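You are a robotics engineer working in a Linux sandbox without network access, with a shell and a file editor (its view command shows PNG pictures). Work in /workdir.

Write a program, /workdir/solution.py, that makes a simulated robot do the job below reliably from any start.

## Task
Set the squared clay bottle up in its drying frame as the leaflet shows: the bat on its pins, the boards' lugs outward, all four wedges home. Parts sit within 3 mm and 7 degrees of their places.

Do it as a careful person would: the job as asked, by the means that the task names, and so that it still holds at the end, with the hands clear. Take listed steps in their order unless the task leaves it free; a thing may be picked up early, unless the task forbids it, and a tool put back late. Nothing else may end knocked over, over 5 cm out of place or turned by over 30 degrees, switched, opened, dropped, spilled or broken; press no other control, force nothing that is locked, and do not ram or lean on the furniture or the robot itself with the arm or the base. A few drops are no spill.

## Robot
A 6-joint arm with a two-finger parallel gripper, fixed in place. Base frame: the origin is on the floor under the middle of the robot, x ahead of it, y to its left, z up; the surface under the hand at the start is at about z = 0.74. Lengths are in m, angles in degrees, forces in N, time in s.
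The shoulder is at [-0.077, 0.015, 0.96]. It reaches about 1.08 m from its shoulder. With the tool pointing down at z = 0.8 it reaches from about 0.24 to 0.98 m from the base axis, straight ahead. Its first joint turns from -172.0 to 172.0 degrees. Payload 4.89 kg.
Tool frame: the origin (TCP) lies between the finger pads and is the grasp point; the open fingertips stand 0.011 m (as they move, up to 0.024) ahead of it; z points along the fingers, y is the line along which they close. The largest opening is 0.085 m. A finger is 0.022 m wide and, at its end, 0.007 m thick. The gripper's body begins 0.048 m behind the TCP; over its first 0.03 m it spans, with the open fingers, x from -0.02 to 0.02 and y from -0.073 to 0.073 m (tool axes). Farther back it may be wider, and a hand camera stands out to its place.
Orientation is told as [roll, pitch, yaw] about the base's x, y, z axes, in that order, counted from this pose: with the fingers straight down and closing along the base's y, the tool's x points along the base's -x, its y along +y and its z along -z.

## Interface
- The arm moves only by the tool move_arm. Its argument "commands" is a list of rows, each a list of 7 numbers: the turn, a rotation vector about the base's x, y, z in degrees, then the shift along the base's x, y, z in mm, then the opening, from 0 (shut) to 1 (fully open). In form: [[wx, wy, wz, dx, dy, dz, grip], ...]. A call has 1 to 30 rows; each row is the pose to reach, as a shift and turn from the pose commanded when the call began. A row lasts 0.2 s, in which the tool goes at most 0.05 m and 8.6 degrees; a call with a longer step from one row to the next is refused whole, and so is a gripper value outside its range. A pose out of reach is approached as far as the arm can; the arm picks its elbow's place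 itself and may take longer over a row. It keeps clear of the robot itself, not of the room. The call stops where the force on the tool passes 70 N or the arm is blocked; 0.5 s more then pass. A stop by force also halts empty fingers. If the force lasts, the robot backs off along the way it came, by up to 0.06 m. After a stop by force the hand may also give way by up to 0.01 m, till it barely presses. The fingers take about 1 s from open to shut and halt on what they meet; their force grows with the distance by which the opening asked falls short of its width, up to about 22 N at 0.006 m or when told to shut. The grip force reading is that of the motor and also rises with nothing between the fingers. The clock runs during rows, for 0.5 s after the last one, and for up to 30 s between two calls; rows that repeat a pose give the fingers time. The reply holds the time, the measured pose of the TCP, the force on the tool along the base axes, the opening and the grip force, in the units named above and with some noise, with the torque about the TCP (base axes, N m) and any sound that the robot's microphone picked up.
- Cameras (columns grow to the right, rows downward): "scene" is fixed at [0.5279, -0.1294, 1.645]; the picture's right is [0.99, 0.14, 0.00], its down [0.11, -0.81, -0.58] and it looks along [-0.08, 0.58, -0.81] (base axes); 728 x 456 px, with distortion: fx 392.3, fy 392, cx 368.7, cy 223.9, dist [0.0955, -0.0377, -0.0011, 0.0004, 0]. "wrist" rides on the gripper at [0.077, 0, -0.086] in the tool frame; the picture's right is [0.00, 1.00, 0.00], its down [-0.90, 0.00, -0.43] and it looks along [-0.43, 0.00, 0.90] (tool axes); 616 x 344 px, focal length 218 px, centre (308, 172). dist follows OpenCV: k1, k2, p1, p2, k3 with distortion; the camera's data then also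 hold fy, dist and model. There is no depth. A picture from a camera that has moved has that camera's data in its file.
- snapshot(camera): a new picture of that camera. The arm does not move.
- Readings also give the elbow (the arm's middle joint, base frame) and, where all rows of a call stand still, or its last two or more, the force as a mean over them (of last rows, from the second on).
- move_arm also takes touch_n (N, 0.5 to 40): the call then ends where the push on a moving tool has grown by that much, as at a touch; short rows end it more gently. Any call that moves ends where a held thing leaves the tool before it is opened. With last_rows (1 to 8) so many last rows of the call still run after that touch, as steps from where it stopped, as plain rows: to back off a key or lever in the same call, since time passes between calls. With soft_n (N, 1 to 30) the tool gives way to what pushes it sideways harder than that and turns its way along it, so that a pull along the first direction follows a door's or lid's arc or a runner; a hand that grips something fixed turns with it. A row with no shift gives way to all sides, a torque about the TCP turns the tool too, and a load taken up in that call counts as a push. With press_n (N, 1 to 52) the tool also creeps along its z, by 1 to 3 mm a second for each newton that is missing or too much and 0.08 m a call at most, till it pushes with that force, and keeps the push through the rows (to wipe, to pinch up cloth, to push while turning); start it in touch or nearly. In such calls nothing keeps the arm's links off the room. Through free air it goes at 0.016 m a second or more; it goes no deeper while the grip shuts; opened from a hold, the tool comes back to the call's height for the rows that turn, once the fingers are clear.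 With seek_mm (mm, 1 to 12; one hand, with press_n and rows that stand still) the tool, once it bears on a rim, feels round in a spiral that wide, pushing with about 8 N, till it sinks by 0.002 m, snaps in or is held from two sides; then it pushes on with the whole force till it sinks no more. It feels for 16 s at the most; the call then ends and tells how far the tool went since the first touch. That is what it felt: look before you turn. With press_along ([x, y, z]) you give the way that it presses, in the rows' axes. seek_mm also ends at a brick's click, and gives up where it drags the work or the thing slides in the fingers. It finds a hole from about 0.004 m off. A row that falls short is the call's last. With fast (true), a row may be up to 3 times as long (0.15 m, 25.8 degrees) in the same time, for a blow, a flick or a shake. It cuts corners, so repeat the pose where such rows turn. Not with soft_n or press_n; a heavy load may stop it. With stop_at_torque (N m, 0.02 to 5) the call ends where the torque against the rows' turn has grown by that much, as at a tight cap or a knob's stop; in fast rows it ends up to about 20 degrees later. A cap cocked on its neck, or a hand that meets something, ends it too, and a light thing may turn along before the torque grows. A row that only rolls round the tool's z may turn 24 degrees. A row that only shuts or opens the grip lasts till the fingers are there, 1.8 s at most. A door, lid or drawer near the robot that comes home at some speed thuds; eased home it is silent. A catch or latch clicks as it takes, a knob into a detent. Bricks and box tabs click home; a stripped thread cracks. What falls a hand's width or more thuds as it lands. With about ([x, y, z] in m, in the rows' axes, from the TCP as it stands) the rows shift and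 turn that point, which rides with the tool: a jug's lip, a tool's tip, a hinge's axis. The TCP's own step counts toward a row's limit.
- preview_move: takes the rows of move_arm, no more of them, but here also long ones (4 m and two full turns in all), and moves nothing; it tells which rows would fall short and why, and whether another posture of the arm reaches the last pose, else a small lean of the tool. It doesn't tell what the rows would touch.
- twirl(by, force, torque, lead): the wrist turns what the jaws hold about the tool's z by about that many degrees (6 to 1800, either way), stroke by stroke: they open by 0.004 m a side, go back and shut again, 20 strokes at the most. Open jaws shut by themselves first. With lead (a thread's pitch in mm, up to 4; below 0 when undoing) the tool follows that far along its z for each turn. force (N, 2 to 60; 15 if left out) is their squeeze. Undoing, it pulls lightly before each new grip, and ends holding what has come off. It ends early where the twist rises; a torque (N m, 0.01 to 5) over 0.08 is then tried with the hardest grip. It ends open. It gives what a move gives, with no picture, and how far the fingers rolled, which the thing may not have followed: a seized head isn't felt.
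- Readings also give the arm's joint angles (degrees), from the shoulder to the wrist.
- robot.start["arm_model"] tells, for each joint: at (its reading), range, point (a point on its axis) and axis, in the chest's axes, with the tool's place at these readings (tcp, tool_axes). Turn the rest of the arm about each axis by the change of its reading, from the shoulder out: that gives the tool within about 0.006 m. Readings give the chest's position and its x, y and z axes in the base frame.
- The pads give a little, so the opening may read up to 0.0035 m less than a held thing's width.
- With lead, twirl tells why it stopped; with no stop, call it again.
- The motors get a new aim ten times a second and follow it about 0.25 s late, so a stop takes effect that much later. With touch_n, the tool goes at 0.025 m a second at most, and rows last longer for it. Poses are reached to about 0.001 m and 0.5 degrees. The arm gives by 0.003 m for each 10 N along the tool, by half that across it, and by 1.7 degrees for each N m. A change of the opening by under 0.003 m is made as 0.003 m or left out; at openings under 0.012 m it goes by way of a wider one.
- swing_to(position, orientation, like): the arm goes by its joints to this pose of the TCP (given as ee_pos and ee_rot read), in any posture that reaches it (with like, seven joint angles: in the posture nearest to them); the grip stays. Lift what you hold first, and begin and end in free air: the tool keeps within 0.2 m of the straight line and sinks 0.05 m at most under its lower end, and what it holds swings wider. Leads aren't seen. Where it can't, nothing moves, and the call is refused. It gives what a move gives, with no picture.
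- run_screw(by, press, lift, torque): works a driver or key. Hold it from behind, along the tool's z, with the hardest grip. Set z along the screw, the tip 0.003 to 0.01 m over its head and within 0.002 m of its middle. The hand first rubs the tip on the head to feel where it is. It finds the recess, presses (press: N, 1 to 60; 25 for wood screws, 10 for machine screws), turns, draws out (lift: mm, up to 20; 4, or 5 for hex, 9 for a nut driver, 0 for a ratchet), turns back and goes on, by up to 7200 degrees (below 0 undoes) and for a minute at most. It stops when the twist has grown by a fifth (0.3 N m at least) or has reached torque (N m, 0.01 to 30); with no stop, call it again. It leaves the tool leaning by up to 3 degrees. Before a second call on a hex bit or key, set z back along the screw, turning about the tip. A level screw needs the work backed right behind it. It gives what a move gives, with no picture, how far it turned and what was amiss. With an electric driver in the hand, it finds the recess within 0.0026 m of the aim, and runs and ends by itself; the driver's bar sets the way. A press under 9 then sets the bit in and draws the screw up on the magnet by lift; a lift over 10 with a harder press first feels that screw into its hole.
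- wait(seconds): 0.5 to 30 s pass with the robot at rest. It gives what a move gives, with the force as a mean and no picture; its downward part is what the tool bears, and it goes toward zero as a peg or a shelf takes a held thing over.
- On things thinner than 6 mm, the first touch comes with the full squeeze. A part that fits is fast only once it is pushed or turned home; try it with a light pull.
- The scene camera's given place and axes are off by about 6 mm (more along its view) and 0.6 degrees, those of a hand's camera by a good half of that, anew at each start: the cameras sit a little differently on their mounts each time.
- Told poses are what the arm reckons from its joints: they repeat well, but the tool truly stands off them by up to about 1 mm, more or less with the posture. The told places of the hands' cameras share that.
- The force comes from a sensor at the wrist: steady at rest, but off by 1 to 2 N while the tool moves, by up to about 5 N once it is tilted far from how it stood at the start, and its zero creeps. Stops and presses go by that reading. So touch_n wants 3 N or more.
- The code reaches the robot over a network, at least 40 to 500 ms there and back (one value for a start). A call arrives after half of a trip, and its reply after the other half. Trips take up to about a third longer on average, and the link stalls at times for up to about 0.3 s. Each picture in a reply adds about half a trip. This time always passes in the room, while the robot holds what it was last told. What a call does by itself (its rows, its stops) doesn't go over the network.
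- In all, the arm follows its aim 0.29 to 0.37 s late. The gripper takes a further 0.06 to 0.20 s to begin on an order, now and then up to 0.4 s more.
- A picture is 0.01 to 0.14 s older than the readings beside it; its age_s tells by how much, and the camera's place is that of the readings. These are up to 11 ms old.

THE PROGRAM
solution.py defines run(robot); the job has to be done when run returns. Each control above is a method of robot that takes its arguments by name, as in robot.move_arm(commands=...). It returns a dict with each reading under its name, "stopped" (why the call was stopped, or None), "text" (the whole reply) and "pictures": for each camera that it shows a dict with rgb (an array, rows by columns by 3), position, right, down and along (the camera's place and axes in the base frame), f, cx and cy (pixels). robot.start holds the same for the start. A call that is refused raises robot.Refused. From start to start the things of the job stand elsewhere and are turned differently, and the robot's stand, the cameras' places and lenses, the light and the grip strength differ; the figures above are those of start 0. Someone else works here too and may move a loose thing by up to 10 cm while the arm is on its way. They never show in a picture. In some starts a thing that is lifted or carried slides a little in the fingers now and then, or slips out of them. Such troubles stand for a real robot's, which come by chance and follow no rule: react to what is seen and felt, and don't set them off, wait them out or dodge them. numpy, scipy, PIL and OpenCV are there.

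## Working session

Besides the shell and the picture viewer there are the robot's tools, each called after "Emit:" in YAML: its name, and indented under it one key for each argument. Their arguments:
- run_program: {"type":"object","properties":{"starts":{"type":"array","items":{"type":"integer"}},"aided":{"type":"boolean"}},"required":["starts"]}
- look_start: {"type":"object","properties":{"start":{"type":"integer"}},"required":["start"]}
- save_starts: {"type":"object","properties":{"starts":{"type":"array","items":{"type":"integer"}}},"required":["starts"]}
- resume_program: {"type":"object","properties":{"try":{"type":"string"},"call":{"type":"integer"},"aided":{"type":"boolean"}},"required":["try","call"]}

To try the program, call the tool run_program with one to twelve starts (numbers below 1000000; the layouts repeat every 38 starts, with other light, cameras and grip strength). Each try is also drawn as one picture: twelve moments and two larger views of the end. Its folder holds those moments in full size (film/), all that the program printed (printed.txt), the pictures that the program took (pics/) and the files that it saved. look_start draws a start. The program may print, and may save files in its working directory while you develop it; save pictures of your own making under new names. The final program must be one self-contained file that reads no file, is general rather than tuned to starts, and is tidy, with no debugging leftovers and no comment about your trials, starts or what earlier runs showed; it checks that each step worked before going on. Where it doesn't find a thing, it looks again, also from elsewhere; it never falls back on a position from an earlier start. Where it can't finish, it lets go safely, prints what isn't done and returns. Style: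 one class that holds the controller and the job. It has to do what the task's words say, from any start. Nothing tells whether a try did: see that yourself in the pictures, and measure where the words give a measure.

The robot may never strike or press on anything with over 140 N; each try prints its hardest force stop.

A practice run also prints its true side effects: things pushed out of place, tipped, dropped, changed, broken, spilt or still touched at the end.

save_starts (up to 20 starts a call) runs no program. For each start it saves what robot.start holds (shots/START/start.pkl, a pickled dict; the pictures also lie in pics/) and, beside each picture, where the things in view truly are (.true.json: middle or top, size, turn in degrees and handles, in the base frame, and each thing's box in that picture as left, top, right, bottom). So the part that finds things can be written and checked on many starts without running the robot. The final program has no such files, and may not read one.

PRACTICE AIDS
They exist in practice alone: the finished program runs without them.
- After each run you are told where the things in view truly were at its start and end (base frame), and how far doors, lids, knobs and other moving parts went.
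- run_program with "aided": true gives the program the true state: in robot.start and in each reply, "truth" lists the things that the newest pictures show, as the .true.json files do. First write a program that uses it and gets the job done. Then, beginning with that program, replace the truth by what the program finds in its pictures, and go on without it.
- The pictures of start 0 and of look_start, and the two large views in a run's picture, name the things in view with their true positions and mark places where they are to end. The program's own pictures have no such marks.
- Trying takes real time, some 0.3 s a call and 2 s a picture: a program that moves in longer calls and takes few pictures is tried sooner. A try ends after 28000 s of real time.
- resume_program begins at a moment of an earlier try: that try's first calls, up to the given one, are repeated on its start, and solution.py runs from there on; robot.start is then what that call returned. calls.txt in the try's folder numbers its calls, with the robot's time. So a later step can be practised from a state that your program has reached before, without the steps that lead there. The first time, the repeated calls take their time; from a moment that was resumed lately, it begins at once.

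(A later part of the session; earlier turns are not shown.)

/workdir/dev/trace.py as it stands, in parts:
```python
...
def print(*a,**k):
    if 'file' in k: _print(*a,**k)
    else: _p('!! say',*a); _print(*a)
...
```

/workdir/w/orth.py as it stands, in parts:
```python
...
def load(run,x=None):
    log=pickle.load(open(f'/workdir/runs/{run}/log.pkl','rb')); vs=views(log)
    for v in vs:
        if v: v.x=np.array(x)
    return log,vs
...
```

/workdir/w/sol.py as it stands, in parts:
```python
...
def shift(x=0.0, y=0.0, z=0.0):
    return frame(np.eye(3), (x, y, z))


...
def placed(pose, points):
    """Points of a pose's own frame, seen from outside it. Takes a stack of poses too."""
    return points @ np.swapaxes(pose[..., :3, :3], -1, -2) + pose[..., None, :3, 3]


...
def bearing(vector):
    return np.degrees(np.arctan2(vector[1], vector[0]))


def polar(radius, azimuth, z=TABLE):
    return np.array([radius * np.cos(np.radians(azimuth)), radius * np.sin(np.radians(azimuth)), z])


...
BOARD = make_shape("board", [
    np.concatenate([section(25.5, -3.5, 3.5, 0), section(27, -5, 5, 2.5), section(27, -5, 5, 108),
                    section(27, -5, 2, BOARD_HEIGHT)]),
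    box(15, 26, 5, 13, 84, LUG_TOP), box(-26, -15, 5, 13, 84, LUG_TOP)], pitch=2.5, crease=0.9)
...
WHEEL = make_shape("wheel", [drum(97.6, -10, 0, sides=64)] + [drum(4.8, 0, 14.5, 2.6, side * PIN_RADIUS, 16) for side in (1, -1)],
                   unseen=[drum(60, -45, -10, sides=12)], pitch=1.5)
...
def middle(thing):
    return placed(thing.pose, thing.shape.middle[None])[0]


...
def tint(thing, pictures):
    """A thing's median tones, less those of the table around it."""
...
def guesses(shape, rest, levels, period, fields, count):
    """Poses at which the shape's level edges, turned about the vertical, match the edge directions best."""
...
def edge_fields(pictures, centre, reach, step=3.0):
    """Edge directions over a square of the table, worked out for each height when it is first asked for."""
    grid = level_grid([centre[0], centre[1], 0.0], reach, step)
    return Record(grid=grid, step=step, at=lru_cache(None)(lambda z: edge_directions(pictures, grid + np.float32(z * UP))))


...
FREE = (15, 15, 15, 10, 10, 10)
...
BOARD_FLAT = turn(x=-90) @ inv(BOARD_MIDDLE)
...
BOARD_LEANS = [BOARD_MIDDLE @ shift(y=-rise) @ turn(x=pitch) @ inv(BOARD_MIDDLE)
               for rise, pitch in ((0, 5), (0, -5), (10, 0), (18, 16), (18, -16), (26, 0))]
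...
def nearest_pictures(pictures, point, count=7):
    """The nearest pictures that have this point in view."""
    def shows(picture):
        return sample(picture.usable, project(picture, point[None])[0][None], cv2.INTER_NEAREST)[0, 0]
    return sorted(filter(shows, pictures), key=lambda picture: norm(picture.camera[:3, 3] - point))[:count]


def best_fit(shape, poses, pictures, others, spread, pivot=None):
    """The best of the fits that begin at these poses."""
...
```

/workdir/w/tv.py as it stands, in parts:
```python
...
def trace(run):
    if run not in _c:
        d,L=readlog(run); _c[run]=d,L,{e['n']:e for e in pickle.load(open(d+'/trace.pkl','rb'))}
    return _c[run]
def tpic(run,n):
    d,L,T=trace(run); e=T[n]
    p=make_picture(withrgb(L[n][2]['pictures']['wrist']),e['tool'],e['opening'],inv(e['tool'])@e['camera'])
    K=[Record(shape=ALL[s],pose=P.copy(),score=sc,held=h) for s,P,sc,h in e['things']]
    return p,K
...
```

```bash
cd /workdir && cat dev/log.py dev/trace.py w/rl.py w/tv.py w/hv.py w/t_plan2.py build.py
```

```text
import pickle as _pickle, time as _time
np.set_printoptions(precision=2, suppress=True, linewidth=170)
class _Logged:
    def __init__(s, robot):
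        s.r=robot; s.Refused=robot.Refused; s.start=robot.start; s.n=0; s.L=[]; s.extra=[]
        s._put('start',{},robot.start)
    def _put(s,name,kw,r):
        s.last=r
        s.L.append((name,kw,r if isinstance(r,str) else {**r,'pictures':{c:{k:v for k,v in p.items() if k!='rgb'} for c,p in r.get('pictures',{}).items()}}))
    def save(s):
        if type(s.r).__name__=='Replay': return
        with open('log.pkl','wb') as f: _pickle.dump(s.L,f)
    def __getattr__(s,name):
        def call(**kw):
            s.n+=1
            try: r=getattr(s.r,name)(**kw)
            except s.Refused as e: s._put(name,kw,str(e)); raise
            s._put(name,kw,r); return r
        return call
import traceback as _tb
_F=open('trace.txt','w'); _J=Record(job=None,pics=[],robot=None,truth={},t0=0)
def _p(*a): print('[%d t%.0f]'%(_J.robot.n,_J.robot.last.get('t',0) if 't' in _J.robot.last else _J.t0),*a,flush=True,file=_F)
def _pose(T): return '(%.1f %.1f %.1f | %s)'%(*T[:3,3],' '.join('%.1f'%v for v in Rotation.from_matrix(T[:3,:3]).as_rotvec(degrees=True)))
def _rel(A,B):
    return _pose(inv(A)@B)
def _state(job): return [(t.shape.name,t.pose.copy(),getattr(t,'score',0),t is job.held) for t in job.things]
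def _wrap(name,after=None,before=None):
    if not hasattr(Job,name): return
    f=getattr(Job,name)
    def g(self,*a,**k):
        c=before(self,*a,**k) if before else None
        try: r=f(self,*a,**k)
        finally:
            for p in _J.pics[::-1][:14]:
                if name not in('snap','read','send','follow','feel') and p['open']: p['things']=_state(self); p['by']=name; p['hold']=inv(self.tool); p['open']=name in('look','fit_hold','confirm','lose'); p['things']=[(n,p['picture'].tool@inv(self.tool)@T if h else T,sc,h) for n,T,sc,h in p['things']]
        if after: after(self,r,c,*a,**k)
        return r
    setattr(Job,name,g)
def _snap(s,r,c):
    _J.pics.append(dict(n=_J.robot.n,picture=r,open=True,things=_state(s),by=''))
def _read(s,r,c,reply): _J.t0=reply['t']
_wrap('snap',_snap); _wrap('read',_read)
def _th(t): return '%s%s %.2f L%.0f t%.0f%s'%(t.shape.name,middle(t).round().astype(int).tolist(),getattr(t,'score',0),getattr(t,'lead',0),np.degrees(np.arccos(np.clip(t.pose[2,2],-1,1))),'' if getattr(t,'level',1) else '~')
_wrap('advance',before=lambda s,st:_p('=====',st.name))
_wrap('add_missing',lambda s,r,c,*a:_p('found',', '.join(_th(t) for t in s.things if not among(t,c)),'| missing',[(a.name,n) for a,n in s.missing()]),lambda s,*a:list(s.things))
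_wrap('refit',lambda s,r,c,t,*a,**k:_p('refit',r,_th(t),'moved',_rel(c,t.pose)),lambda s,t,*a,**k:t.pose.copy())
_wrap('inspect'); _wrap('set_opening'); _wrap('notice_moves')
_wrap('lose',before=lambda s,t,*a:_p('!! lose',_th(t)))
_wrap('search',before=lambda s:_p('!! search',s.last_seen.round()))
_wrap('set_aside',before=lambda s,*a:_p('!! set aside',*a))
_wrap('take',before=lambda s,plan,*a:_p('take',plan.thing.shape.name,'cost %.1f'%plan.cost,'to',getattr(plan.places[0].anchor.shape,'name','!! table'),'grasp',_pose(plan.grasp.tool),'out',len(plan.out)))
def _ch(s,r,c,anchor=None,*a,**k):
    p=_J.pics[-1]['picture']
    _p('  hold %.2f'%_J.same.score,'change',_rel(c[0],s.grip.hold),'w%.1f'%s.width,'Fz %.1f'%s.force[2],*(['anchor %.2f'%agreement(anchor,[p],s.things)[0],'%.1fd/%.1f'%apart(c[1],anchor.pose)] if anchor and anchor.shape else []),'!! SLID' if c[2] is not s.grip.first else '')
_wrap('fit_hold',lambda s,r,c,P,slid:_p('     slid? %.2f'%r.score,len(P),_rel(s.grip.hold,r.hold),'vs same %.2f px %.1f'%(_J.same.score,strays(r,_J.same,P[-1]))) if slid and r.score>_J.same.score+.07 and strays(r,_J.same,P[-1])>3 else (None if slid else setattr(_J,'same',r)))
_wrap('check_hold',_ch,lambda s,anchor=None,*a,**k:(s.grip.hold.copy(),anchor.pose.copy() if anchor else None,s.grip.first))
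def _feel(s,r,c,poses,*a,**k):
    d=apart(poses[-1],s.tool)[1]
    if not r: _p('  feel',a,'left %.1f'%d,'!!' if d>6.5 else '')
_wrap('feel',_feel)
_wrap('put',before=lambda s,spot:_p('  put',getattr(spot.anchor.shape,'name','floor'),_pose(spot.pose)))
def _cf(s,r,c,t,st,P):
    a,d=s.misses(t,st); _p('confirm',st.name,'%.1fd/%.1f s%.2f'%(a,d,t.score),'' if t.level else '!! RIVAL','!!' if a>4 or d>2.2 else '')
_wrap('confirm',_cf)
_print=print
def print(*a,**k):
    if 'file' in k: _print(*a,**k)
    else: _p('!! say',*a); _print(*a)
_run=run
def run(robot):
    _J.robot=robot=_Logged(robot); t=_time.time()
    try: _run(robot)
    except Exception as e: _p(_tb.format_exc()[-1500:]); print(repr(e))
    finally:
        _p('end; real %.0f s, cpu %.0f s, pictures %d'%(_time.time()-t,_time.process_time(),len(_J.pics))); robot.save()
        if type(robot.r).__name__!='Replay':
            with open('trace.pkl','wb') as f: _pickle.dump([dict(n=p['n'],by=p['by'],things=p['things'],tool=p['picture'].tool,camera=p['picture'].camera,opening=p['picture'].opening,f=p['picture'].f,centre=p['picture'].centre) for p in _J.pics],f)
import sys,pickle,glob,json,os,time; sys.path.insert(0,'/workdir/w')
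from sol import *
import sol
from mont import mont
np.set_printoptions(precision=2, suppress=True, linewidth=170)
def rundir(r): return r if r.startswith('/') else sorted(glob.glob(f'/workdir/runs/*{r}'))[-1]
def readlog(r):
    d=rundir(r); L=pickle.load(open(d+'/log.pkl','rb'))
    files={c:iter(sorted(glob.glob(f'{d}/pics/*_{c}.png'),key=lambda f:int(os.path.basename(f).split('_')[0]))) for c in ('wrist','scene')}
    for n,kw,r in L:
        if not isinstance(r,str):
            for c,p in r['pictures'].items(): p['file']=next(files[c],None)
    return d,L
def withrgb(p): return {**p,'rgb':cv2.imread(p['file'])[...,::-1].copy()}
def eepose(r): return frame(Rotation.from_euler('xyz',r['ee_rot'],degrees=True).as_matrix()@DOWN[:3,:3],np.array(r['ee_pos'])*1e3)
def truth_pose(t):
    c=np.array(t['centre'])*1e3; n=t['name']; Y=turn(z=t['yaw'])
    if n=='drying board': return 'board',shift(*c)@Y@turn(x=t.get('tilt',0))@turn(z=180)@shift(0,-4,-58)
    if n=='slotted bat': return 'bat',shift(*c)@Y@shift(z=13.5)
    if n=='squared clay bottle': return 'bottle',shift(*c)@Y@shift(z=-75)
    if n=='wooden collar': return 'collar',shift(*c)@Y@shift(z=-8)
    if n=='red wedge': return 'wedge',shift(*c)@Y@turn(z=180)@shift(0,-6.3,7)
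    if n=='board rack': return 'rack',shift(*c)@Y@shift(z=-13)
    if n=='wedge rack': return 'wedge rack',shift(*c)@Y@shift(z=-22)
    return n,shift(*c)@Y
def survey_pics(r,n=13):
    d,L=readlog(r); P=[]; truth={}
    for i,(nm,kw,rep) in enumerate(L):
        if isinstance(rep,str): continue
        if len(P)>=n: break
        for t in rep.get('truth') or []: truth[(t['name'],tuple(t['centre']))]=t
        if nm=='snapshot':
            data=withrgb(rep['pictures']['wrist']); p=make_picture(data,T,85.,MOUNT); p.told=told_camera(data); P.append(p)
        elif 'ee_pos' in rep: T=eepose(rep)
    offs=np.array([np.concatenate(difference(p.told,p.tool@MOUNT)) for p in P]); off=offs.mean(0)
    for p in P: p.tool=tool_from_camera(p.told,off); set_mount(p,MOUNT)
    return P,[truth_pose(t) for t in truth.values()],offs
def cached(r):
    d=rundir(r); P,tr,offs=survey_pics(r); f=d+'/cal.pkl'
    if not os.path.exists(f): pickle.dump((calibrate(P[1:]),740.),open(f,'wb'))
    m,tz=pickle.load(open(f,'rb'))
    for p in P: set_mount(p,m)
    return P,tr,tz
SETS=lambda:[os.path.dirname(f) for f in sorted(glob.glob('/workdir/runs/01[01]_*/log.pkl'),key=lambda f:int(f.split('start')[1].split('/')[0]))]
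SH={'board':BOARD,'bat':BAT,'bottle':BOTTLE,'collar':COLLAR,'wedge':WEDGE,'rack':RACK,'wedge rack':WEDGE_RACK}
def nameof(t): return [k for k,v in {**SH,'wheel':WHEEL,'stand':STAND}.items() if v is t.shape][0]
def overlay(p,things,sc=1,focus=None,size=300,gain=1.2):
    im=np.clip(p.rgb[...,::-1]*gain,0,255).astype(np.uint8); lo=np.zeros(2,int)
    if focus is not None:
        uv=project(p,placed(focus.pose,focus.shape.points))[0]; c=np.clip((uv.min(0)+uv.max(0))/2,0,[615,343]); r=min(170,max(np.ptp(uv,axis=0))/2+8)
        lo=np.maximum(c-r,0).astype(int); im=im[lo[1]:int(c[1]+r),lo[0]:int(c[0]+r)]; sc=size/(2*r)
    im=cv2.resize(im,None,fx=sc,fy=sc,interpolation=cv2.INTER_CUBIC)
    for t in things:
        s=outline(t,p,things,1.6 if sc>1.5 else 3)
        if len(s.index)<1: continue
        o,m=snap_to_edges(s,1.5); m=m*np.exp(-.5*(o/.7)**2)
        for u,k in zip((s.pixels-lo+.5)*sc-.5,m): cv2.circle(im,tuple((u*16).astype(int)),8,(0,255,0) if k>.4 else (255,0,255),-1,cv2.LINE_AA,4)
    return im
def old22(run):
    X=[0.0083,0.0371,-0.0588,-1.1533,0.4767,5.3777]; m=shift(*X[3:])@MOUNT@turn(*X[:3])
    log=[e for e in pickle.load(open(f'/workdir/runs/{run}/log.pkl','rb')) if e['cam']=='wrist']; P=[]
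    for e in log:
        p=make_picture(e['pic'],eepose(e['read']),e['read']['grip_width']*1e3,MOUNT); p.told=told_camera(e['pic']); p.name=e['name']; P.append(p)
    off=np.mean([np.concatenate(difference(p.told,p.tool@MOUNT)) for p in P],0)
    for p in P: p.tool=tool_from_camera(p.told,off); set_mount(p,m)
    return P

def alt_board(T):
    c=placed(T,np.array([[0,4,58.]]))[0]; tilt=np.degrees(np.arccos(T[2,2])); Y=turn(z=bearing(-T[:,0]))
    return shift(*c)@Y@turn(x=-tilt)@turn(z=180)@shift(0,-4,-58)
"""tv.py run n1 n2 ... : overlays of traced pictures (by call number)"""
import sys; sys.path.insert(0,'/workdir/w')
from rl import *
ALL={s.name:s for s in (BOARD,BAT,BOTTLE,COLLAR,WEDGE,RACK,WEDGE_RACK,WHEEL,STAND)}
_c={}
def trace(run):
    if run not in _c:
        d,L=readlog(run); _c[run]=d,L,{e['n']:e for e in pickle.load(open(d+'/trace.pkl','rb'))}
    return _c[run]
def tpic(run,n):
    d,L,T=trace(run); e=T[n]
    p=make_picture(withrgb(L[n][2]['pictures']['wrist']),e['tool'],e['opening'],inv(e['tool'])@e['camera'])
    K=[Record(shape=ALL[s],pose=P.copy(),score=sc,held=h) for s,P,sc,h in e['things']]
    return p,K
if __name__=='__main__':
    a=sys.argv[1:]; raw='-r' in a; full='-f' in a; a=[x for x in a if x[0]!='-']; run=a[0]; ims=[]
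    if len(a)==1: print([(n,e['by']) for n,e in trace(run)[2].items()]); sys.exit()
    for n in map(int,a[1:]):
        p,K=tpic(run,n); im=overlay(p,[] if raw else K,1 if full else 2)
        if not full: im=im[40:620,300:932]
        cv2.putText(im,str(n),(5,20),0,0.6,(0,255,255),2); ims.append(im)
    mont(ims,'/workdir/w/m1.png',2 if full or len(ims) in (2,4) else 3,1)
import sys; sys.path.insert(0,'/workdir/w')
from tv import *
run=sys.argv[1]; ims=[]; hold=None; sc=float(os.environ.get('SC',4))
for a in sys.argv[2:]:
    p,K=tpic(run,int(a.rstrip('n'))); h=[t for t in K if t.held][0]
    if hold is None or a[-1]=='n': hold=inv(p.tool)@h.pose
    h.pose=p.tool@hold
    im=overlay(p,[h],sc,gain=1.35); im=im[int(60*sc):int(280*sc),int(245*sc):int(371*sc)].copy(); cv2.putText(im,a,(5,20),0,0.6,(0,255,255),2); ims.append(im)
mont(ims,'/workdir/w/m1.png',min(4,len(ims)),1)
import sys; sys.path.insert(0,'/workdir/w')
from t_plan import *
for s in (map(int,sys.argv[1:]) if len(sys.argv)>1 else range(38)):
    K=layout(s); bat=[k for k in K if k.shape is BAT][0]; a=0 if bat.pose[1,3]<300 else 45; R=turn(z=a)
    g=level_grid([500,300,0],1000,10.); u=g[...,:2]@R[:2,0]; ins=np.minimum(u-330,1080-u); room=Record(corner=g[0,0,:2],step=10.,clear=1150-u,inside=ins)
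    for k in K:
        if k.shape is BOARD and lowest(k)<740: k.pose=shift(z=740-lowest(k))@k.pose
    racks=[k for k in K if k.shape is RACK]
    if racks: rack=racks[0]
    else: rack=Record(shape=RACK,pose=shift(*bat.pose[:2,3],740)@R@shift(20,-570)@turn(z=-90))
    wheel=Record(shape=WHEEL,pose=shift(*rack.pose[:2,3],784.3)@R@shift(-40,355)@turn(z=90))
    B=[k for k in K if k.shape is BOARD]; clash=any(gaps(skin_of(BOARD,b.pose),[rack,wheel]).min()<-2 for b in B)
    if clash: print(s,'clash'); continue
    K+=[wheel]+([] if racks else [rack]); bat.pose=wheel.pose@shift(z=27)@turn(z=180)
    J=Job.__new__(Job); J.things=K; J.room=room; J.held=None; o=[]; t=time.time()
    for st in STEPS[1:]:
        for it in range(4):
            done=[J.sitter(x) for x in STEPS]; free=[k for k in J.all(st.shape) if not among(k,done)]
            if not free: break
            try: p=J.plan(free,st)
            except InterruptedError: o.append('NONE %s %s'%(st.name,[middle(b).round() for b in free])); break
            spot=p.places[np.argmin(placing_costs(p.grasp.tool,p.grasp.opening,p.places,[k for k in K if k is not p.thing],room))]
            g=p.grasp.tool; tip=placed(g,np.array([[0,0,19.9]]))[0]; to=getattr(spot.anchor.shape,'name','TABLE')
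            o.append('%.0f'%p.cost if to in('bat','collar') else '%s%.1f(l%d s%d r%d%s)'%('R' if to!='TABLE' else to,p.cost,round(np.degrees(np.arcsin(-g[2,2]))),tip[2],round(np.degrees(np.arccos(abs(g[0,1])))),' slide' if len(p.out)>1 else ''))
            p.thing.pose=spot.anchor.pose@spot.pose
            if J.sitter(st): break
        if o[-1][:4]=='NONE': break
    print(s,round(time.time()-t),*o,flush=True)
import sys,glob
parts=sorted(glob.glob('/workdir/src/[a-y]_*.py'))
s=''.join(open(p).read() for p in parts)
open('/workdir/w/sol.py','w').write(s)
for tail in sys.argv[1:]: s+='\n\n'+open(f'/workdir/dev/{tail}.py').read()
open('/workdir/solution.py','w').write(s); print(len(s.splitlines()),'lines')
```

View /workdir/start0/pics/000_scene.png

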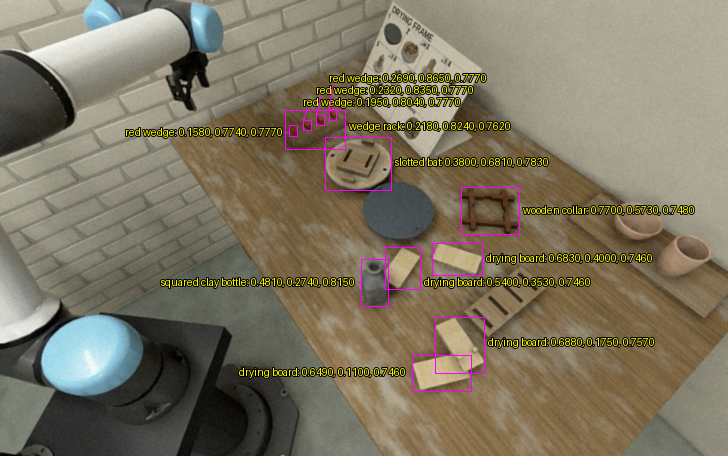

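```bash
cd /workdir && python build.py log trace && cat w/t_plan.py w/tab.py && cat w/o1.txt w/o2.txt
```

```text
1585 lines
import sys; sys.path.insert(0,'/workdir/w')
from rl import *
def layout(s):
    T={}
    for f in [f'/workdir/shots/{s}/pics/000_{c}.true.json' for c in ('scene','wrist')]:
        for t in json.load(open(f))['things']: T[(t['name'],tuple(t['centre']))]=t
    K=[]
    for t in T.values():
        n,P=truth_pose(t)
        if n=='board' and t['tilt']==84: P=shift(z=0.4)@P
        if n in SH: K.append(Record(shape=SH[n],pose=P))
    return K
if __name__=='__main__':
  for d in SETS():
    s=int(d.split('start')[1]); K=layout(s); P,tr,tz=cached(d)
    f=d+'/things.pkl'
    if os.path.exists(f):
        E=dict(pickle.load(open(f,'rb'))); print(s,'wheel',E['wheel'][:3,3],'rack',E['rack'][:2,3],'bat',E['bat'][:2,3], 'col',E['collar'][:2,3])
import json,pickle
for s in range(38):
    T={}
    for c in ('scene','wrist'):
        for t in json.load(open(f'shots/{s}/pics/000_{c}.true.json'))['things']:
            T[(t['name'],tuple(t['centre']))]=t
    d=pickle.load(open(f'shots/{s}/start.pkl','rb'))
    sh={'slotted bat':'bat','squared clay bottle':'bot','wooden collar':'col','drying board':'B','wedge rack':'wr'}
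    o=[]
    w=0
    for t in T.values():
        if t['name']=='red wedge': w+=1; continue
        n=sh.get(t['name'],t['name'])
        if n=='B': o.append('B(%d,%d,%d y%d t%d)'%(*[round(1000*x) for x in t['centre']],t['yaw'],t['tilt']))
        else: o.append('%s(%d,%d y%d)'%(n,*[round(1000*x) for x in t['centre'][:2]],t['yaw']))
    print(s,'ee',[round(x,2) for x in d['ee_pos']],round(d['ee_rot'][2]),' '.join(o),w)
0 27 R1.1(l35 s86 r0) 2 R2.1(l35 s72 r0) 4 1 R0.9(l45 s86 r0) 4 R0.9(l45 s86 r0) 4 2 5 7 5 5
1 10 R0.9(l45 s86 r0) 2 R1.3(l25 s86 r0) 4 4 R1.7(l25 s72 r0) 4 R4.2(l25 s56 r7) 4 2 5 5 6 5
2 8 R1.2(l35 s86 r0) 1 R1.5(l35 s72 r0) 4 1 R1.7(l25 s86 r0) 4 R1.9(l45 s100 r0) 4 2 3 3 3 4
3 8 2 R0.8(l45 s86 r0) 4 1 R0.9(l45 s86 r0) 4 R2.5(l25 s55 r0) 4 2 5 5 5 7
4 15 2 R1.2(l35 s72 r0) 4 1 R1.0(l45 s86 r0) 4 R4.3(l45 s100 r0 slide) 4 2 3 3 3 4
5 14 R1.1(l35 s72 r0) 4 R0.9(l45 s86 r0) 4 7 R1.8(l25 s86 r0) 4 R2.7(l35 s38 r0) 4 5 7 5 5 5
6 59 2 R1.6(l25 s55 r0) 4 1 R1.4(l35 s72 r0) 4 TABLE7.1(l0 s38 r0 slide) R0.9(l45 s86 r0) 4 2 4 3 3 3
7 12 R0.9(l45 s86 r0) 2 R1.5(l25 s72 r0) 4 1 R1.6(l25 s86 r0) 4 R1.6(l25 s86 r0) 4 2 3 3 4 3
8 3 3 4 1 R0.8(l45 s86 r0) R0.8(l45 s86 r0) 4 R0.9(l45 s86 r0) R0.8(l45 s86 r0) 4 2 4 3 3 3
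9 33 R0.9(l45 s86 r0) 1 R1.1(l45 s86 r0) 4 1 R1.6(l25 s86 r0) 4 TABLE3.4(l0 s72 r0) R1.3(l25 s72 r0) 4 2 3 3 4 3
10 8 3 R1.0(l35 s86 r0) 4 1 R1.4(l35 s100 r0) 4 R0.8(l45 s86 r0) 4 2 5 5 5 6
11 clash
12 clash
13 6 3 R0.9(l35 s86 r0) 4 1 R1.2(l35 s86 r0) 4 R1.2(l25 s86 r0) 4 2 3 3 3 6
14 29 R1.3(l45 s100 r0) 2 R1.5(l45 s72 r0) 4 1 R6.0(l24 s100 r13) 4 TABLE5.3(l-20 s86 r0) R1.3(l35 s72 r0) 4 2 3 4 3 3
15 38 R0.9(l45 s86 r0) 3 R0.9(l45 s86 r0) 4 1 R4.2(l35 s86 r0 slide) 4 R6.3(l54 s100 r7) 4 2 6 3 4 NONE wedge 4 [array([178., 941., 777.])]
16 9 2 R1.5(l35 s72 r0) 4 1 R0.9(l35 s86 r0) 4 R5.5(l25 s56 r7) 4 2 4 3 3 3
17 7 R1.0(l35 s86 r0) 1 R0.9(l45 s86 r0) 4 1 R1.0(l45 s86 r0) 4 R1.8(l25 s72 r0) 4 2 3 4 3 3
18 6 3 R0.8(l45 s86 r0) R0.8(l45 s86 r0) 4 1 R0.9(l35 s86 r0) R0.8(l45 s86 r0) 4 R1.4(l35 s86 r0) R0.8(l45 s86 r0) 4 2 3 3 3 6
19 33 1 R1.2(l35 s86 r0) R0.9(l45 s86 r0) 4 1 R2.1(l25 s86 r0) 4 TABLE13.9(l-20 s22 r0 slide) R0.9(l45 s86 r0) 4 5 4 3 3 3
20 11 R1.3(l25 s72 r0) 3 R1.4(l25 s72 r0) 4 1 R2.0(l35 s100 r0) 4 R2.1(l25 s55 r0) 4 2 5 5 5 8
21 8 R1.0(l45 s86 r0) 2 R1.1(l35 s72 r0) 4 1 R1.3(l35 s86 r0) 4 R1.5(l35 s72 r0) 4 2 3 4 3 3
22 clash
23 clash
24 62 R1.1(l45 s72 r0) 2 TABLE3.8(l0 s72 r0) R1.0(l45 s86 r0) 4 1 TABLE7.1(l12 s38 r0 slide) R1.2(l25 s72 r0) 4 NONE board 4 [array([984., 445., 747.])]
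25 52 R1.6(l35 s55 r0) 1 R2.0(l45 s100 r0) 4 1 R1.2(l25 s86 r0) 4 TABLE7.8(l-40 s22 r0 slide) R1.2(l25 s72 r0) 4 2 4 3 3 3
26 11 1 R0.9(l45 s86 r0) 5 1 R1.4(l55 s100 r0) 5 TABLE5.2(l-20 s100 r0) R1.0(l45 s86 r0) 4 2 6 5 5 5
27 11 3 R0.8(l45 s86 r0) R0.8(l45 s86 r0) R0.8(l45 s86 r0) R0.8(l45 s86 r0) NONE bottle [array([657., 679., 815.])]
28 6 R1.0(l35 s86 r0) 3 R1.1(l35 s72 r0) 4 1 R1.7(l45 s100 r0) 4 R0.9(l45 s86 r0) 4 2 3 3 5 3
29 38 R1.4(l35 s72 r0) 2 R3.1(l25 s38 r0) 4 1 TABLE4.3(l0 s56 r0) R0.9(l45 s86 r0) 4 TABLE4.8(l-20 s100 r0) R0.9(l45 s86 r0) 4 2 3 3 5 3
30 58 R4.9(l45 s56 r7) 3 R5.6(l53 s100 r13) 4 1 R2.7(l25 s55 r0) 4 R7.3(l25 s38 r7) 4 2 3 5 3 3
31 4 R0.8(l45 s86 r0) 3 R0.9(l45 s86 r0) 4 1 R1.0(l35 s86 r0) 4 R1.6(l25 s86 r0) 4 2 3 3 6 3
32 clash
33 6 R0.9(l45 s86 r0) 3 R1.2(l35 s72 r0) 4 1 R1.7(l25 s86 r0) 4 R1.9(l25 s72 r0) 4 2 3 3 3 5
34 6 R1.0(l45 s86 r0) 3 R1.6(l25 s100 r0) 4 1 R0.9(l45 s86 r0) 4 R2.0(l25 s86 r0) 4 2 3 3 3 5
35 6 R0.9(l35 s86 r0) 3 R1.4(l45 s86 r0) 4 1 R2.3(l25 s100 r0) 4 R3.2(l25 s38 r0) 4 2 6 3 3 3
36 7 R1.5(l25 s72 r0) 1 R1.5(l25 s72 r0) 4 1 R1.8(l45 s100 r0) 4 TABLE5.3(l-20 s72 r0) R1.0(l45 s86 r0) 4 2 3 3 4 3
37 6 1 R1.5(l25 s100 r0) 4 1 R3.2(l25 s55 r0) 4 R3.2(l25 s38 r0) 4 2 3 3 4 3
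```

Emit:
run_program:
  starts: [0,2,7]

```text
start 0: the program ran to its end; ended at 1166 s after 431 calls; force stops 0; side effects: none; picture: runs/016_start0/film.png
truly, at the start (base frame, m): slotted bat middle [0.38, 0.681, 0.783], turned -13.0 degrees; squared clay bottle middle [0.481, 0.274, 0.815], turned 23.0 degrees; wooden collar middle [0.77, 0.573, 0.748], turned -178.0 degrees; drying board middle [0.688, 0.175, 0.757], turned -147.0 degrees; drying board middle [0.649, 0.11, 0.746], turned -68.0 degrees; drying board middle [0.54, 0.353, 0.746], turned -25.0 degrees; drying board middle [0.683, 0.4, 0.746], turned 72.0 degrees; red wedge middle [0.158, 0.774, 0.777], turned -51.0 degrees; red wedge middle [0.195, 0.804, 0.777], turned -51.0 degrees; red wedge middle [0.232, 0.835, 0.777], turned -51.0 degrees; red wedge middle [0.269, 0.865, 0.777], turned -51.0 degrees; wedge rack middle [0.218, 0.824, 0.762], turned -51.0 degrees
truly, at the end (base frame, m): slotted bat middle [0.517, 0.516, 0.798], turned -45.0 degrees; squared clay bottle middle [0.517, 0.517, 0.887], turned 134.0 degrees; wooden collar middle [0.517, 0.516, 0.894], turned -135.0 degrees; drying board middle [0.544, 0.543, 0.852], turned 134.0 degrees; drying board middle [0.49, 0.543, 0.852], turned -135.0 degrees; drying board middle [0.49, 0.49, 0.852], turned -45.0 degrees; drying board middle [0.544, 0.49, 0.852], turned 45.0 degrees; red wedge middle [0.485, 0.549, 0.895], turned -135.0 degrees; red wedge middle [0.485, 0.484, 0.895], turned -45.0 degrees; red wedge middle [0.549, 0.485, 0.895], turned 45.0 degrees; red wedge middle [0.549, 0.548, 0.895], turned 135.0 degrees; bat rest middle [0.38, 0.681, 0.755], turned -38.0 degrees
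Trying again: the fingers didn't get the collar.
Trying again: a collar is not where it was.
The drying frame is set up.

start 2: the program ran to its end; ended at 196 s after 81 calls; force stops 0; side effects: none; picture: runs/016_start2/film.png
truly, at the start (base frame, m): slotted bat middle [0.444, 0.658, 0.783], turned -10.0 degrees; squared clay bottle middle [0.622, 0.57, 0.815], turned 137.0 degrees; wooden collar middle [0.779, 0.446, 0.748], turned -65.0 degrees; drying board middle [0.575, 0.21, 0.746], turned 143.0 degrees; drying board middle [0.953, 0.213, 0.746], turned -63.0 degrees; drying board middle [0.579, 0.092, 0.746], turned -69.0 degrees; drying board middle [0.734, 0.196, 0.77], turned 45.0 degrees; red wedge middle [0.211, 0.757, 0.777], turned -65.0 degrees; red wedge middle [0.254, 0.778, 0.777], turned -65.0 degrees; red wedge middle [0.297, 0.798, 0.777], turned -65.0 degrees; red wedge middle [0.341, 0.819, 0.777], turned -65.0 degrees; board rack middle [0.795, 0.223, 0.753], turned -45.0 degrees
truly, at the end (base frame, m): slotted bat middle [0.444, 0.658, 0.783], turned -10.0 degrees; squared clay bottle middle [0.622, 0.57, 0.815], turned 137.0 degrees; wooden collar middle [0.779, 0.446, 0.748], turned -65.0 degrees; drying board middle [0.575, 0.21, 0.746], turned 143.0 degrees; drying board middle [0.953, 0.213, 0.746], turned -63.0 degrees; drying board middle [0.579, 0.092, 0.746], turned -69.0 degrees; drying board middle [0.734, 0.196, 0.77], turned 45.0 degrees; red wedge middle [0.211, 0.757, 0.777], turned -65.0 degrees; red wedge middle [0.254, 0.778, 0.777], turned -65.0 degrees; red wedge middle [0.297, 0.798, 0.777], turned -65.0 degrees; red wedge middle [0.341, 0.819, 0.777], turned -65.0 degrees
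Giving up: I can't find every board. Not done: bat, board 1, board 2, bottle, board 3, board 4, collar, wedge 1, wedge 2, wedge 3, wedge 4.

start 7: the program ran to its end; ended at 1100 s after 452 calls; force stops 0; side effects: none; picture: runs/016_start7/film.png
truly, at the start (base frame, m): slotted bat middle [0.36, 0.623, 0.783], turned -24.0 degrees; squared clay bottle middle [0.621, 0.297, 0.815], turned -40.0 degrees; wooden collar middle [0.711, 0.454, 0.748], turned 49.0 degrees; drying board middle [0.802, 0.113, 0.746], turned 160.0 degrees; drying board middle [0.825, 0.363, 0.746], turned -52.0 degrees; drying board middle [0.439, 0.122, 0.746], turned 84.0 degrees; drying board middle [0.528, 0.269, 0.746], turned -131.0 degrees; red wedge middle [0.101, 0.75, 0.777], turned -78.0 degrees; red wedge middle [0.148, 0.76, 0.777], turned -78.0 degrees; red wedge middle [0.194, 0.77, 0.777], turned -78.0 degrees; red wedge middle [0.241, 0.78, 0.777], turned -78.0 degrees; board rack middle [0.725, 0.223, 0.753], turned -45.0 degrees
truly, at the end (base frame, m): slotted bat middle [0.446, 0.446, 0.798], turned -45.0 degrees; squared clay bottle middle [0.446, 0.446, 0.887], turned 45.0 degrees; wooden collar middle [0.448, 0.446, 0.894], turned 135.0 degrees; drying board middle [0.472, 0.419, 0.852], turned 45.0 degrees; drying board middle [0.42, 0.419, 0.852], turned -45.0 degrees; drying board middle [0.473, 0.473, 0.852], turned 135.0 degrees; drying board middle [0.42, 0.473, 0.852], turned -135.0 degrees; red wedge middle [0.415, 0.413, 0.895], turned -45.0 degrees; red wedge middle [0.479, 0.414, 0.895], turned 45.0 degrees; red wedge middle [0.479, 0.478, 0.895], turned 135.0 degrees; red wedge middle [0.415, 0.478, 0.895],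 turned -135.0 degrees; bat rest middle [0.36, 0.623, 0.755], turned -49.0 degrees; leaflet middle [0.521, 0.809, 0.873], turned -46.0 degrees
Trying again: the board slipped out of the fingers.
The drying frame is set up.
```

```bash
cd /workdir && grep -n '!!\|end;' runs/016_start0/trace.txt; echo; cat runs/016_start2/trace.txt | cut -c1-600; echo; grep -n '!!\|end;' runs/016_start7/trace.txt
```

```text
90:[270 t734] !! say Trying again: the fingers didn't get the collar.
93:[276 t750] !! lose collar[770, 574, 748] 0.66 L0 t0
94:[276 t750] !! say Trying again: a collar is not where it was.
95:[276 t750] !! search [770. 574. 770.]
164:[430 t1159] !! say The drying frame is set up.
165:[431 t1166] end; real 770 s, cpu 59 s, pictures 133

[28 t58] found wheel[516, 445, 769] 0.57 L0 t0, bat[444, 658, 783] 0.72 L0 t0, bottle[622, 570, 815] 0.55 L0 t0, collar[779, 446, 748] 0.65 L0 t0, board rack[795, 223, 753] 0.58 L0 t0, board[579, 92, 746] 0.78 L129 t84, board[575, 210, 746] 0.76 L235 t84, board[953, 213, 746] 0.67 L155 t84, wedge[211, 757, 777] 0.46 L0 t0, wedge[254, 778, 777] 0.44 L0 t0, wedge[297, 798, 777] 0.41 L0 t0, wedge[341, 819, 777] 0.43 L0 t0, stand[444, 658, 755] 0.00 L0 t0, wedge rack[282, 791, 761] 0.45 L0 t0 | missing [('board', 1)]
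[54 t131] found stand[444, 658, 755] 0.00 L0 t0 | missing [('board', 1)]
[80 t189] found stand[444, 658, 755] 0.00 L0 t0 | missing [('board', 1)]
[80 t189] !! say Giving up: I can't find every board. Not done: bat, board 1, board 2, bottle, board 3, board 4, collar, wedge 1, wedge 2, wedge 3, wedge 4.
[81 t196] end; real 128 s, cpu 27 s, pictures 37

22:[86 t218] !! lose board[710, 206, 850] 0.48 L60 t0
23:[86 t218] !! say Trying again: the board slipped out of the fingers.
24:[86 t218] !! search [710. 206. 770.]
45:[137 t339]   hold 0.78 change (-0.2 6.1 -0.2 | 3.1 0.1 0.1) w53.9 Fz 2.9 anchor 0.61 0.0d/0.8 !! SLID
104:[289 t703]   hold 0.64 change (0.2 -0.9 -1.8 | -0.9 -0.1 -0.3) w53.9 Fz -0.2 anchor 0.54 0.0d/0.2 !! SLID
174:[451 t1094] !! say The drying frame is set up.
175:[452 t1100] end; real 746 s, cpu 67 s, pictures 138
```

```bash
cd /workdir && sed -n 84,104p runs/016_start0/trace.txt | cut -c1-260; echo; sed -n 12,52p runs/016_start7/trace.txt | cut -c1-260; python w/tv.py 016_start2 | cut -c1-700; python - <<'E'
import json
for t in json.load(open('/workdir/shots/2/pics/000_scene.true.json'))['things']:
    if 'board' in t['name']: print(t)
E
```

```text
[250 t682]   feel () left 4.4 
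[257 t699] confirm bat 0.1d/0.4 s0.68  
[257 t699] confirm board 4 0.1d/0.4 s0.50  
[257 t699] ===== collar
[263 t715] refit True collar[770, 574, 748] 0.66 L0 t0 moved (-0.1 0.5 -0.1 | 0.0 -0.0 0.0)
[263 t715] take collar cost 1.7 to bat grasp (-46.6 -67.0 26.5 | 127.3 -127.3 -0.0) out 1
[270 t734] !! say Trying again: the fingers didn't get the collar.
[270 t734] ===== collar
[276 t750] refit False collar[770, 574, 748] 0.66 L0 t0 moved (0.0 0.0 0.0 | 0.0 -0.0 0.0)
[276 t750] !! lose collar[770, 574, 748] 0.66 L0 t0
[276 t750] !! say Trying again: a collar is not where it was.
[276 t750] !! search [770. 574. 770.]
[283 t765] found collar[826, 583, 748] 0.64 L0 t0 | missing []
[283 t765] ===== collar
[288 t778] refit True collar[826, 583, 748] 0.67 L0 t0 moved (0.1 0.1 -0.1 | 0.0 -0.0 -0.0)
[288 t778] take collar cost 1.8 to bat grasp (-46.6 -67.0 26.5 | 127.3 -127.3 -0.0) out 1
[295 t794]   hold 0.66 change (-0.2 0.2 0.1 | 0.0 0.1 0.2) w14.1 Fz -0.5 
[295 t794]   put bat (0.0 0.0 75.0 | 0.0 0.0 90.0)
[297 t800]   hold 0.68 change (0.0 0.1 0.0 | 0.0 0.1 -0.0) w14.1 Fz -0.4 anchor 0.61 0.0d/0.2 
[299 t807]   hold 0.69 change (0.0 0.0 0.0 | 0.0 0.1 -0.0) w14.1 Fz -0.2 anchor 0.61 0.0d/0.2 
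[301 t817]   feel () left 3.1 

[57 t147] refit True board[439, 121, 746] 0.66 L166 t84 moved (0.5 0.0 -0.1 | 0.0 -0.0 0.0)
[57 t147] take board cost 0.9 to board rack grasp (0.0 -11.8 100.1 | -100.8 100.8 41.8) out 1
[65 t166]   hold 0.66 change (0.1 -0.1 -0.1 | -0.1 -0.1 -0.3) w53.9 Fz -1.2 
[65 t166]   put board rack (0.0 26.0 8.0 | 0.0 0.0 180.0)
[68 t172]   hold 0.62 change (0.0 0.2 -0.1 | 0.1 -0.0 0.3) w53.9 Fz 1.9 anchor 0.70 0.0d/0.1 
[70 t175]   hold 0.62 change (-0.0 0.1 -0.1 | 0.0 0.0 -0.0) w53.9 Fz 1.9 anchor 0.68 0.0d/0.2 
[72 t183]   feel () left 3.6 
[74 t186] ===== board 1
[79 t198] refit True board[710, 206, 806] 0.48 L60 t0 moved (0.6 0.5 0.2 | 0.0 0.0 -0.4)
[79 t198] take board cost 1.8 to bat grasp (0.0 4.0 113.9 | 127.3 127.3 0.0) out 1
[86 t218] !! lose board[710, 206, 850] 0.48 L60 t0
[86 t218] !! say Trying again: the board slipped out of the fingers.
[86 t218] !! search [710. 206. 770.]
[92 t231] found board[716, 199, 811] 0.55 L10 t13~ | missing []
[92 t231] ===== board 1
[98 t247] refit True board[716, 199, 810] 0.57 L26 t13~ moved (0.3 0.6 -0.5 | 0.2 -0.1 -0.1)
[98 t247] take board cost 1.8 to bat grasp (0.0 4.0 113.9 | 127.3 127.3 0.0) out 1
[106 t266]   hold 0.49 change (-0.3 0.1 -0.1 | -0.0 0.2 0.3) w53.9 Fz 0.2 
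[106 t266]   put bat (0.0 33.9 -18.0 | 0.0 0.0 0.0)
[109 t273]      slid? 0.49 1 (-1.2 3.8 -0.6 | 2.2 0.7 -0.4) vs same 0.40 px 4.1
[109 t273]   hold 0.45 change (0.0 -0.0 -0.0 | -0.0 -0.0 0.2) w53.9 Fz 0.3 anchor 0.66 0.0d/0.2 
[111 t276]   hold 0.47 change (-0.0 -0.1 0.0 | -0.0 0.0 0.1) w53.9 Fz 0.4 anchor 0.65 0.0d/0.0 
[113 t284]   feel () left 4.4 
[120 t298] confirm bat 0.1d/0.4 s0.63  
[120 t298] confirm board 1 0.1d/0.5 s0.51  
[120 t298] ===== board 2
[125 t313] refit True board[528, 268, 746] 0.63 L104 t84 moved (-0.1 -0.0 0.0 | 0.0 0.1 -0.0)
[125 t313] take board cost 1.5 to board rack grasp (0.0 -12.7 80.4 | -87.3 87.3 55.6) out 1
[132 t330]   hold 0.64 change (0.2 -0.2 -0.4 | -0.2 -0.1 0.2) w53.9 Fz -0.3 
[132 t330]   put board rack (0.0 78.0 8.0 | 0.0 0.0 180.0)
[135 t337]      slid? 0.76 1 (-0.3 6.3 -0.2 | 3.3 0.1 0.2) vs same 0.39 px 4.4
[137 t339]      slid? 0.76 1 (-0.2 5.9 -0.1 | 2.9 0.1 0.2) vs same 0.39 px 4.3
[137 t339]      slid? 0.78 2 (-0.3 6.1 -0.2 | 3.1 0.1 0.2) vs same 0.47 px 4.3
[137 t339]   hold 0.78 change (-0.2 6.1 -0.2 | 3.1 0.1 0.1) w53.9 Fz 2.9 anchor 0.61 0.0d/0.8 !! SLID
[139 t343]   hold 0.72 change (0.0 -0.0 0.0 | -0.0 -0.0 0.1) w53.9 Fz 3.1 anchor 0.42 0.0d/0.0 
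[141 t351]   feel () left 4.1 
[143 t354] ===== board 2
[149 t367] refit True board[671, 169, 806] 0.54 L77 t0 moved (0.0 -0.3 0.2 | -0.0 0.0 -0.4)
[149 t367] take board cost 3.8 to bat grasp (0.0 14.1 112.9 | 117.6 117.6 -18.6) out 1
[157 t388]   hold 0.56 change (-0.4 -0.1 -0.1 | -0.1 0.2 0.1) w53.9 Fz -0.8 
[157 t388]   put bat (-33.9 0.0 -18.0 | 0.0 0.0 90.0)
[(3, 'add_missing'), (6, 'add_missing'), (8, 'add_missing'), (10, 'add_missing'), (12, 'add_missing'), (14, 'add_missing'), (16, 'add_missing'), (18, 'add_missing'), (20, 'add_missing'), (22, 'add_missing'), (24, 'add_missing'), (26, 'add_missing'), (28, 'add_missing'), (31, 'add_missing'), (33, 'add_missing'), (35, 'add_missing'), (37, 'add_missing'), (39, 'add_missing'), (41, 'add_missing'), (43, 'add_missing'), (45, 'add_missing'), (47, 'add_missing'), (50, 'add_missing'), (52, 'add_missing'), (54, 'add_missing'), (57, 'add_missing'), (59, 'add_missing'), (61, 'add_missing'), (63, 'add_missing'), (65, 'add_missing'), (67, 'add_missing'), (69, 'add_missing'), (71, 'add_missing'), (73, 'add
{'name': 'drying board', 'centre': [0.575, 0.21, 0.746], 'size': [0.054, 0.018, 0.116], 'yaw': 143.0, 'tilt': 84, 'foot_top_z': [0.732, 0.761], 'box': [438, 193, 493, 230]}
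{'name': 'drying board', 'centre': [0.953, 0.213, 0.746], 'size': [0.054, 0.018, 0.116], 'yaw': -63.0, 'tilt': 84, 'foot_top_z': [0.732, 0.761], 'box': [402, 105, 444, 130]}
{'name': 'drying board', 'centre': [0.579, 0.092, 0.746], 'size': [0.054, 0.018, 0.116], 'yaw': -69.0, 'tilt': 84, 'foot_top_z': [0.732, 0.761], 'box': [488, 185, 541, 221]}
{'name': 'drying board', 'centre': [0.734, 0.196, 0.77], 'size': [0.054, 0.018, 0.116], 'yaw': 45.0, 'tilt': 78, 'foot_top_z': [0.749, 0.79], 'box': [432, 139, 473, 180]}
{'name': 'board rack', 'centre': [0.795, 0.223, 0.753], 'size': [0.076, 0.2, 0.026], 'yaw': -45.0, 'tilt': 0, 'foot_top_z': [0.74, 0.766], 'box': [395, 127, 477, 178]}
```

View /workdir/runs/016_start2/film.png

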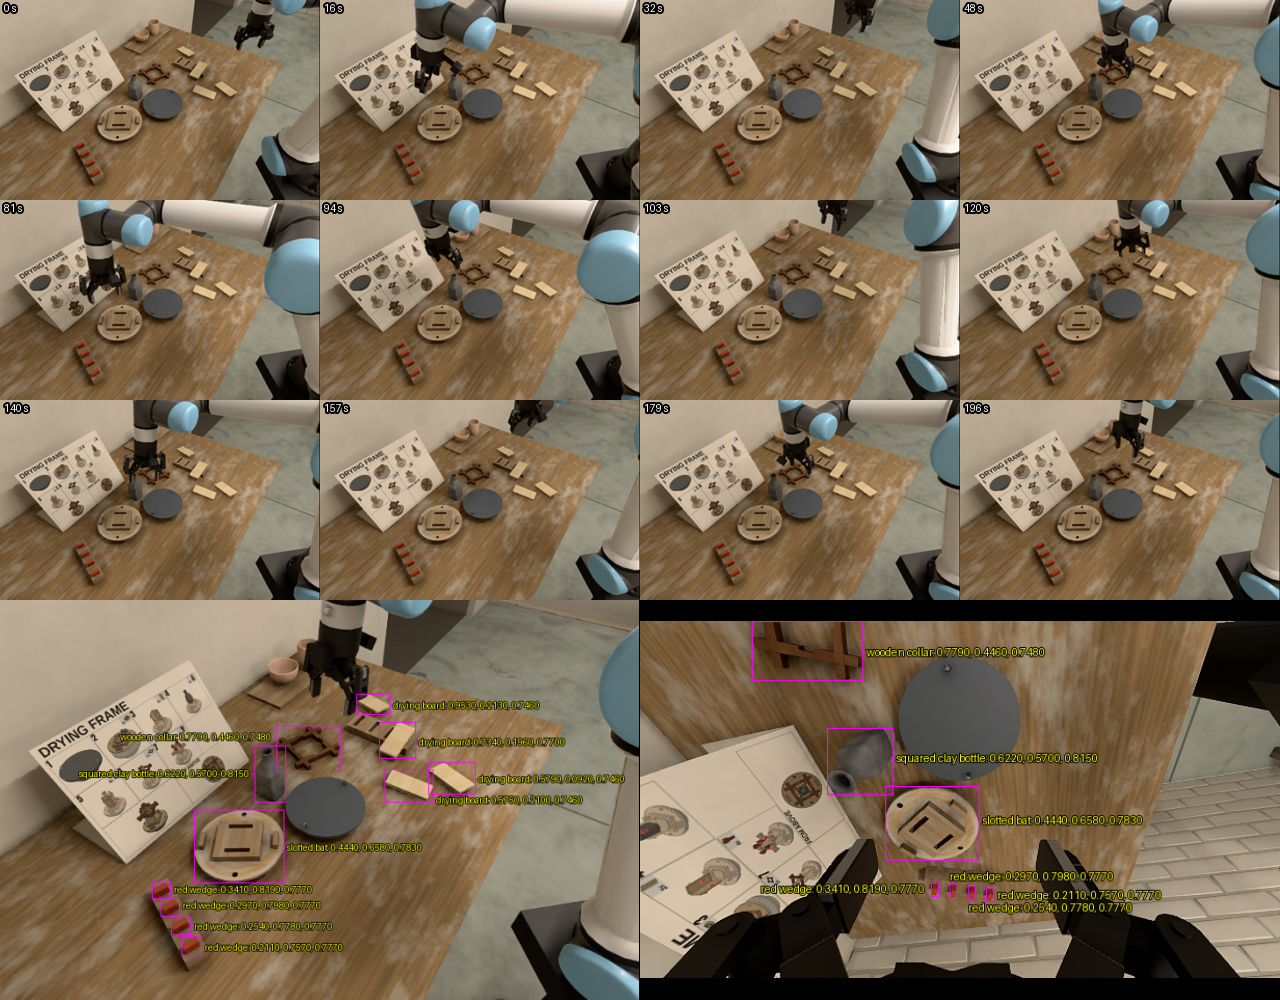

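```bash
cd /workdir && cat > w/t_miss.py <<'E'
import sys; sys.path.insert(0,'/workdir/w')
from tv import *
run=sys.argv[1]; d,L,T=trace(run); ns=sorted(T)[1:13]
P=[tpic(run,n)[0] for n in ns]; K=tpic(run,ns[-1])[1]
# recalibrated cameras are stored in the trace
wheel=[k for k in K if k.shape is WHEEL][0]
F=edge_fields(P,polar(700,bearing(middle(wheel))-8),640)
c=np.array(list(map(float,sys.argv[2:5])))
for z in (753,765,777,790):
    g=guesses(BOARD,shift(z=z-3)@BOARD_FLAT,[z],180,F,8)
    print(z,[(round(float(s),2),placed(p,BOARD.middle[None])[0][:2].round().astype(int).tolist()) for s,p in g])
    for s,p in g:
        if norm((placed(p,BOARD.middle[None])[0]-c)[:2])<40:
            near=nearest_pictures(P,c)
            t=best_fit(BOARD,[p@v for v in BOARD_LEANS],near,K,FREE); print('   fit',t.score,middle(t),tint(t,near))
E
python w/t_miss.py 016_start2 734 196 770
```

```text
753 [(0.48, [578, 93]), (0.45, [575, 210]), (0.41, [953, 213]), (0.23, [533, 201]), (0.22, [596, 129]), (0.21, [584, 741]), (0.2, [962, 252]), (0.2, [788, 240])]
765 [(0.34, [941, 210]), (0.32, [737, 198]), (0.3, [578, 93]), (0.29, [575, 210]), (0.23, [782, 237]), (0.23, [809, 252]), (0.22, [692, 198]), (0.21, [767, 288])]
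   fit 0.6753277682319004 [734.31 195.72 769.98] [ 0.41 -0.05  0.05]
777 [(0.36, [734, 195]), (0.24, [773, 234]), (0.22, [254, 786]), (0.22, [929, 213]), (0.21, [302, 804]), (0.21, [776, 198]), (0.19, [371, 798]), (0.19, [-16, 879])]
   fit 0.6755440853490225 [734.31 195.72 769.98] [ 0.41 -0.05  0.05]
790 [(0.3, [731, 195]), (0.24, [302, 798]), (0.22, [254, 780]), (0.2, [275, 789]), (0.17, [734, 150]), (0.17, [770, 195]), (0.16, [236, 768]), (0.16, [647, 591])]
   fit 0.6757600983963391 [734.31 195.72 769.98] [ 0.41 -0.05  0.05]
   fit 0.318772692871069 [777.6  195.45 772.33] [ 0.35 -0.04  0.04]
```

```bash
cd /workdir && python w/tv.py 016_start0 | tr ')' '\n' | grep -E '\((26[0-9]|27[0-9])' | tr '\n' ' '; python w/tv.py 016_start0 263 266 274 276 -f; sed -n 262,272p runs/016_start0/calls.txt | cut -c1-200
```

```text
, (260, 'refit' , (263, 'refit' , (266, 'set_opening' , (273, 'refit' , (276, 'refit' , (279, 'add_missing' 262 714.9 s move_arm
263 715.4 s snapshot
264 718.1 s move_arm
265 721.9 s move_arm
266 722.5 s snapshot
267 728.3 s move_arm
268 730.4 s move_arm
269 732.6 s move_arm
270 734.5 s move_arm
271 739.6 s move_arm
272 742.6 s move_armTraceback (most recent call last):
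  File "/workdir/w/tv.py", line 19, in <module>
    p,K=tpic(run,n); im=overlay(p,[] if raw else K,1 if full else 2)
        ~~~~^^^^^^^
  File "/workdir/w/tv.py", line 11, in tpic
    d,L,T=trace(run); e=T[n]
                        ~^^^
KeyError: 274
```

```bash
cd /workdir && python w/tv.py 016_start0 263 266 273 276 -f
```

```text
(no output)
```

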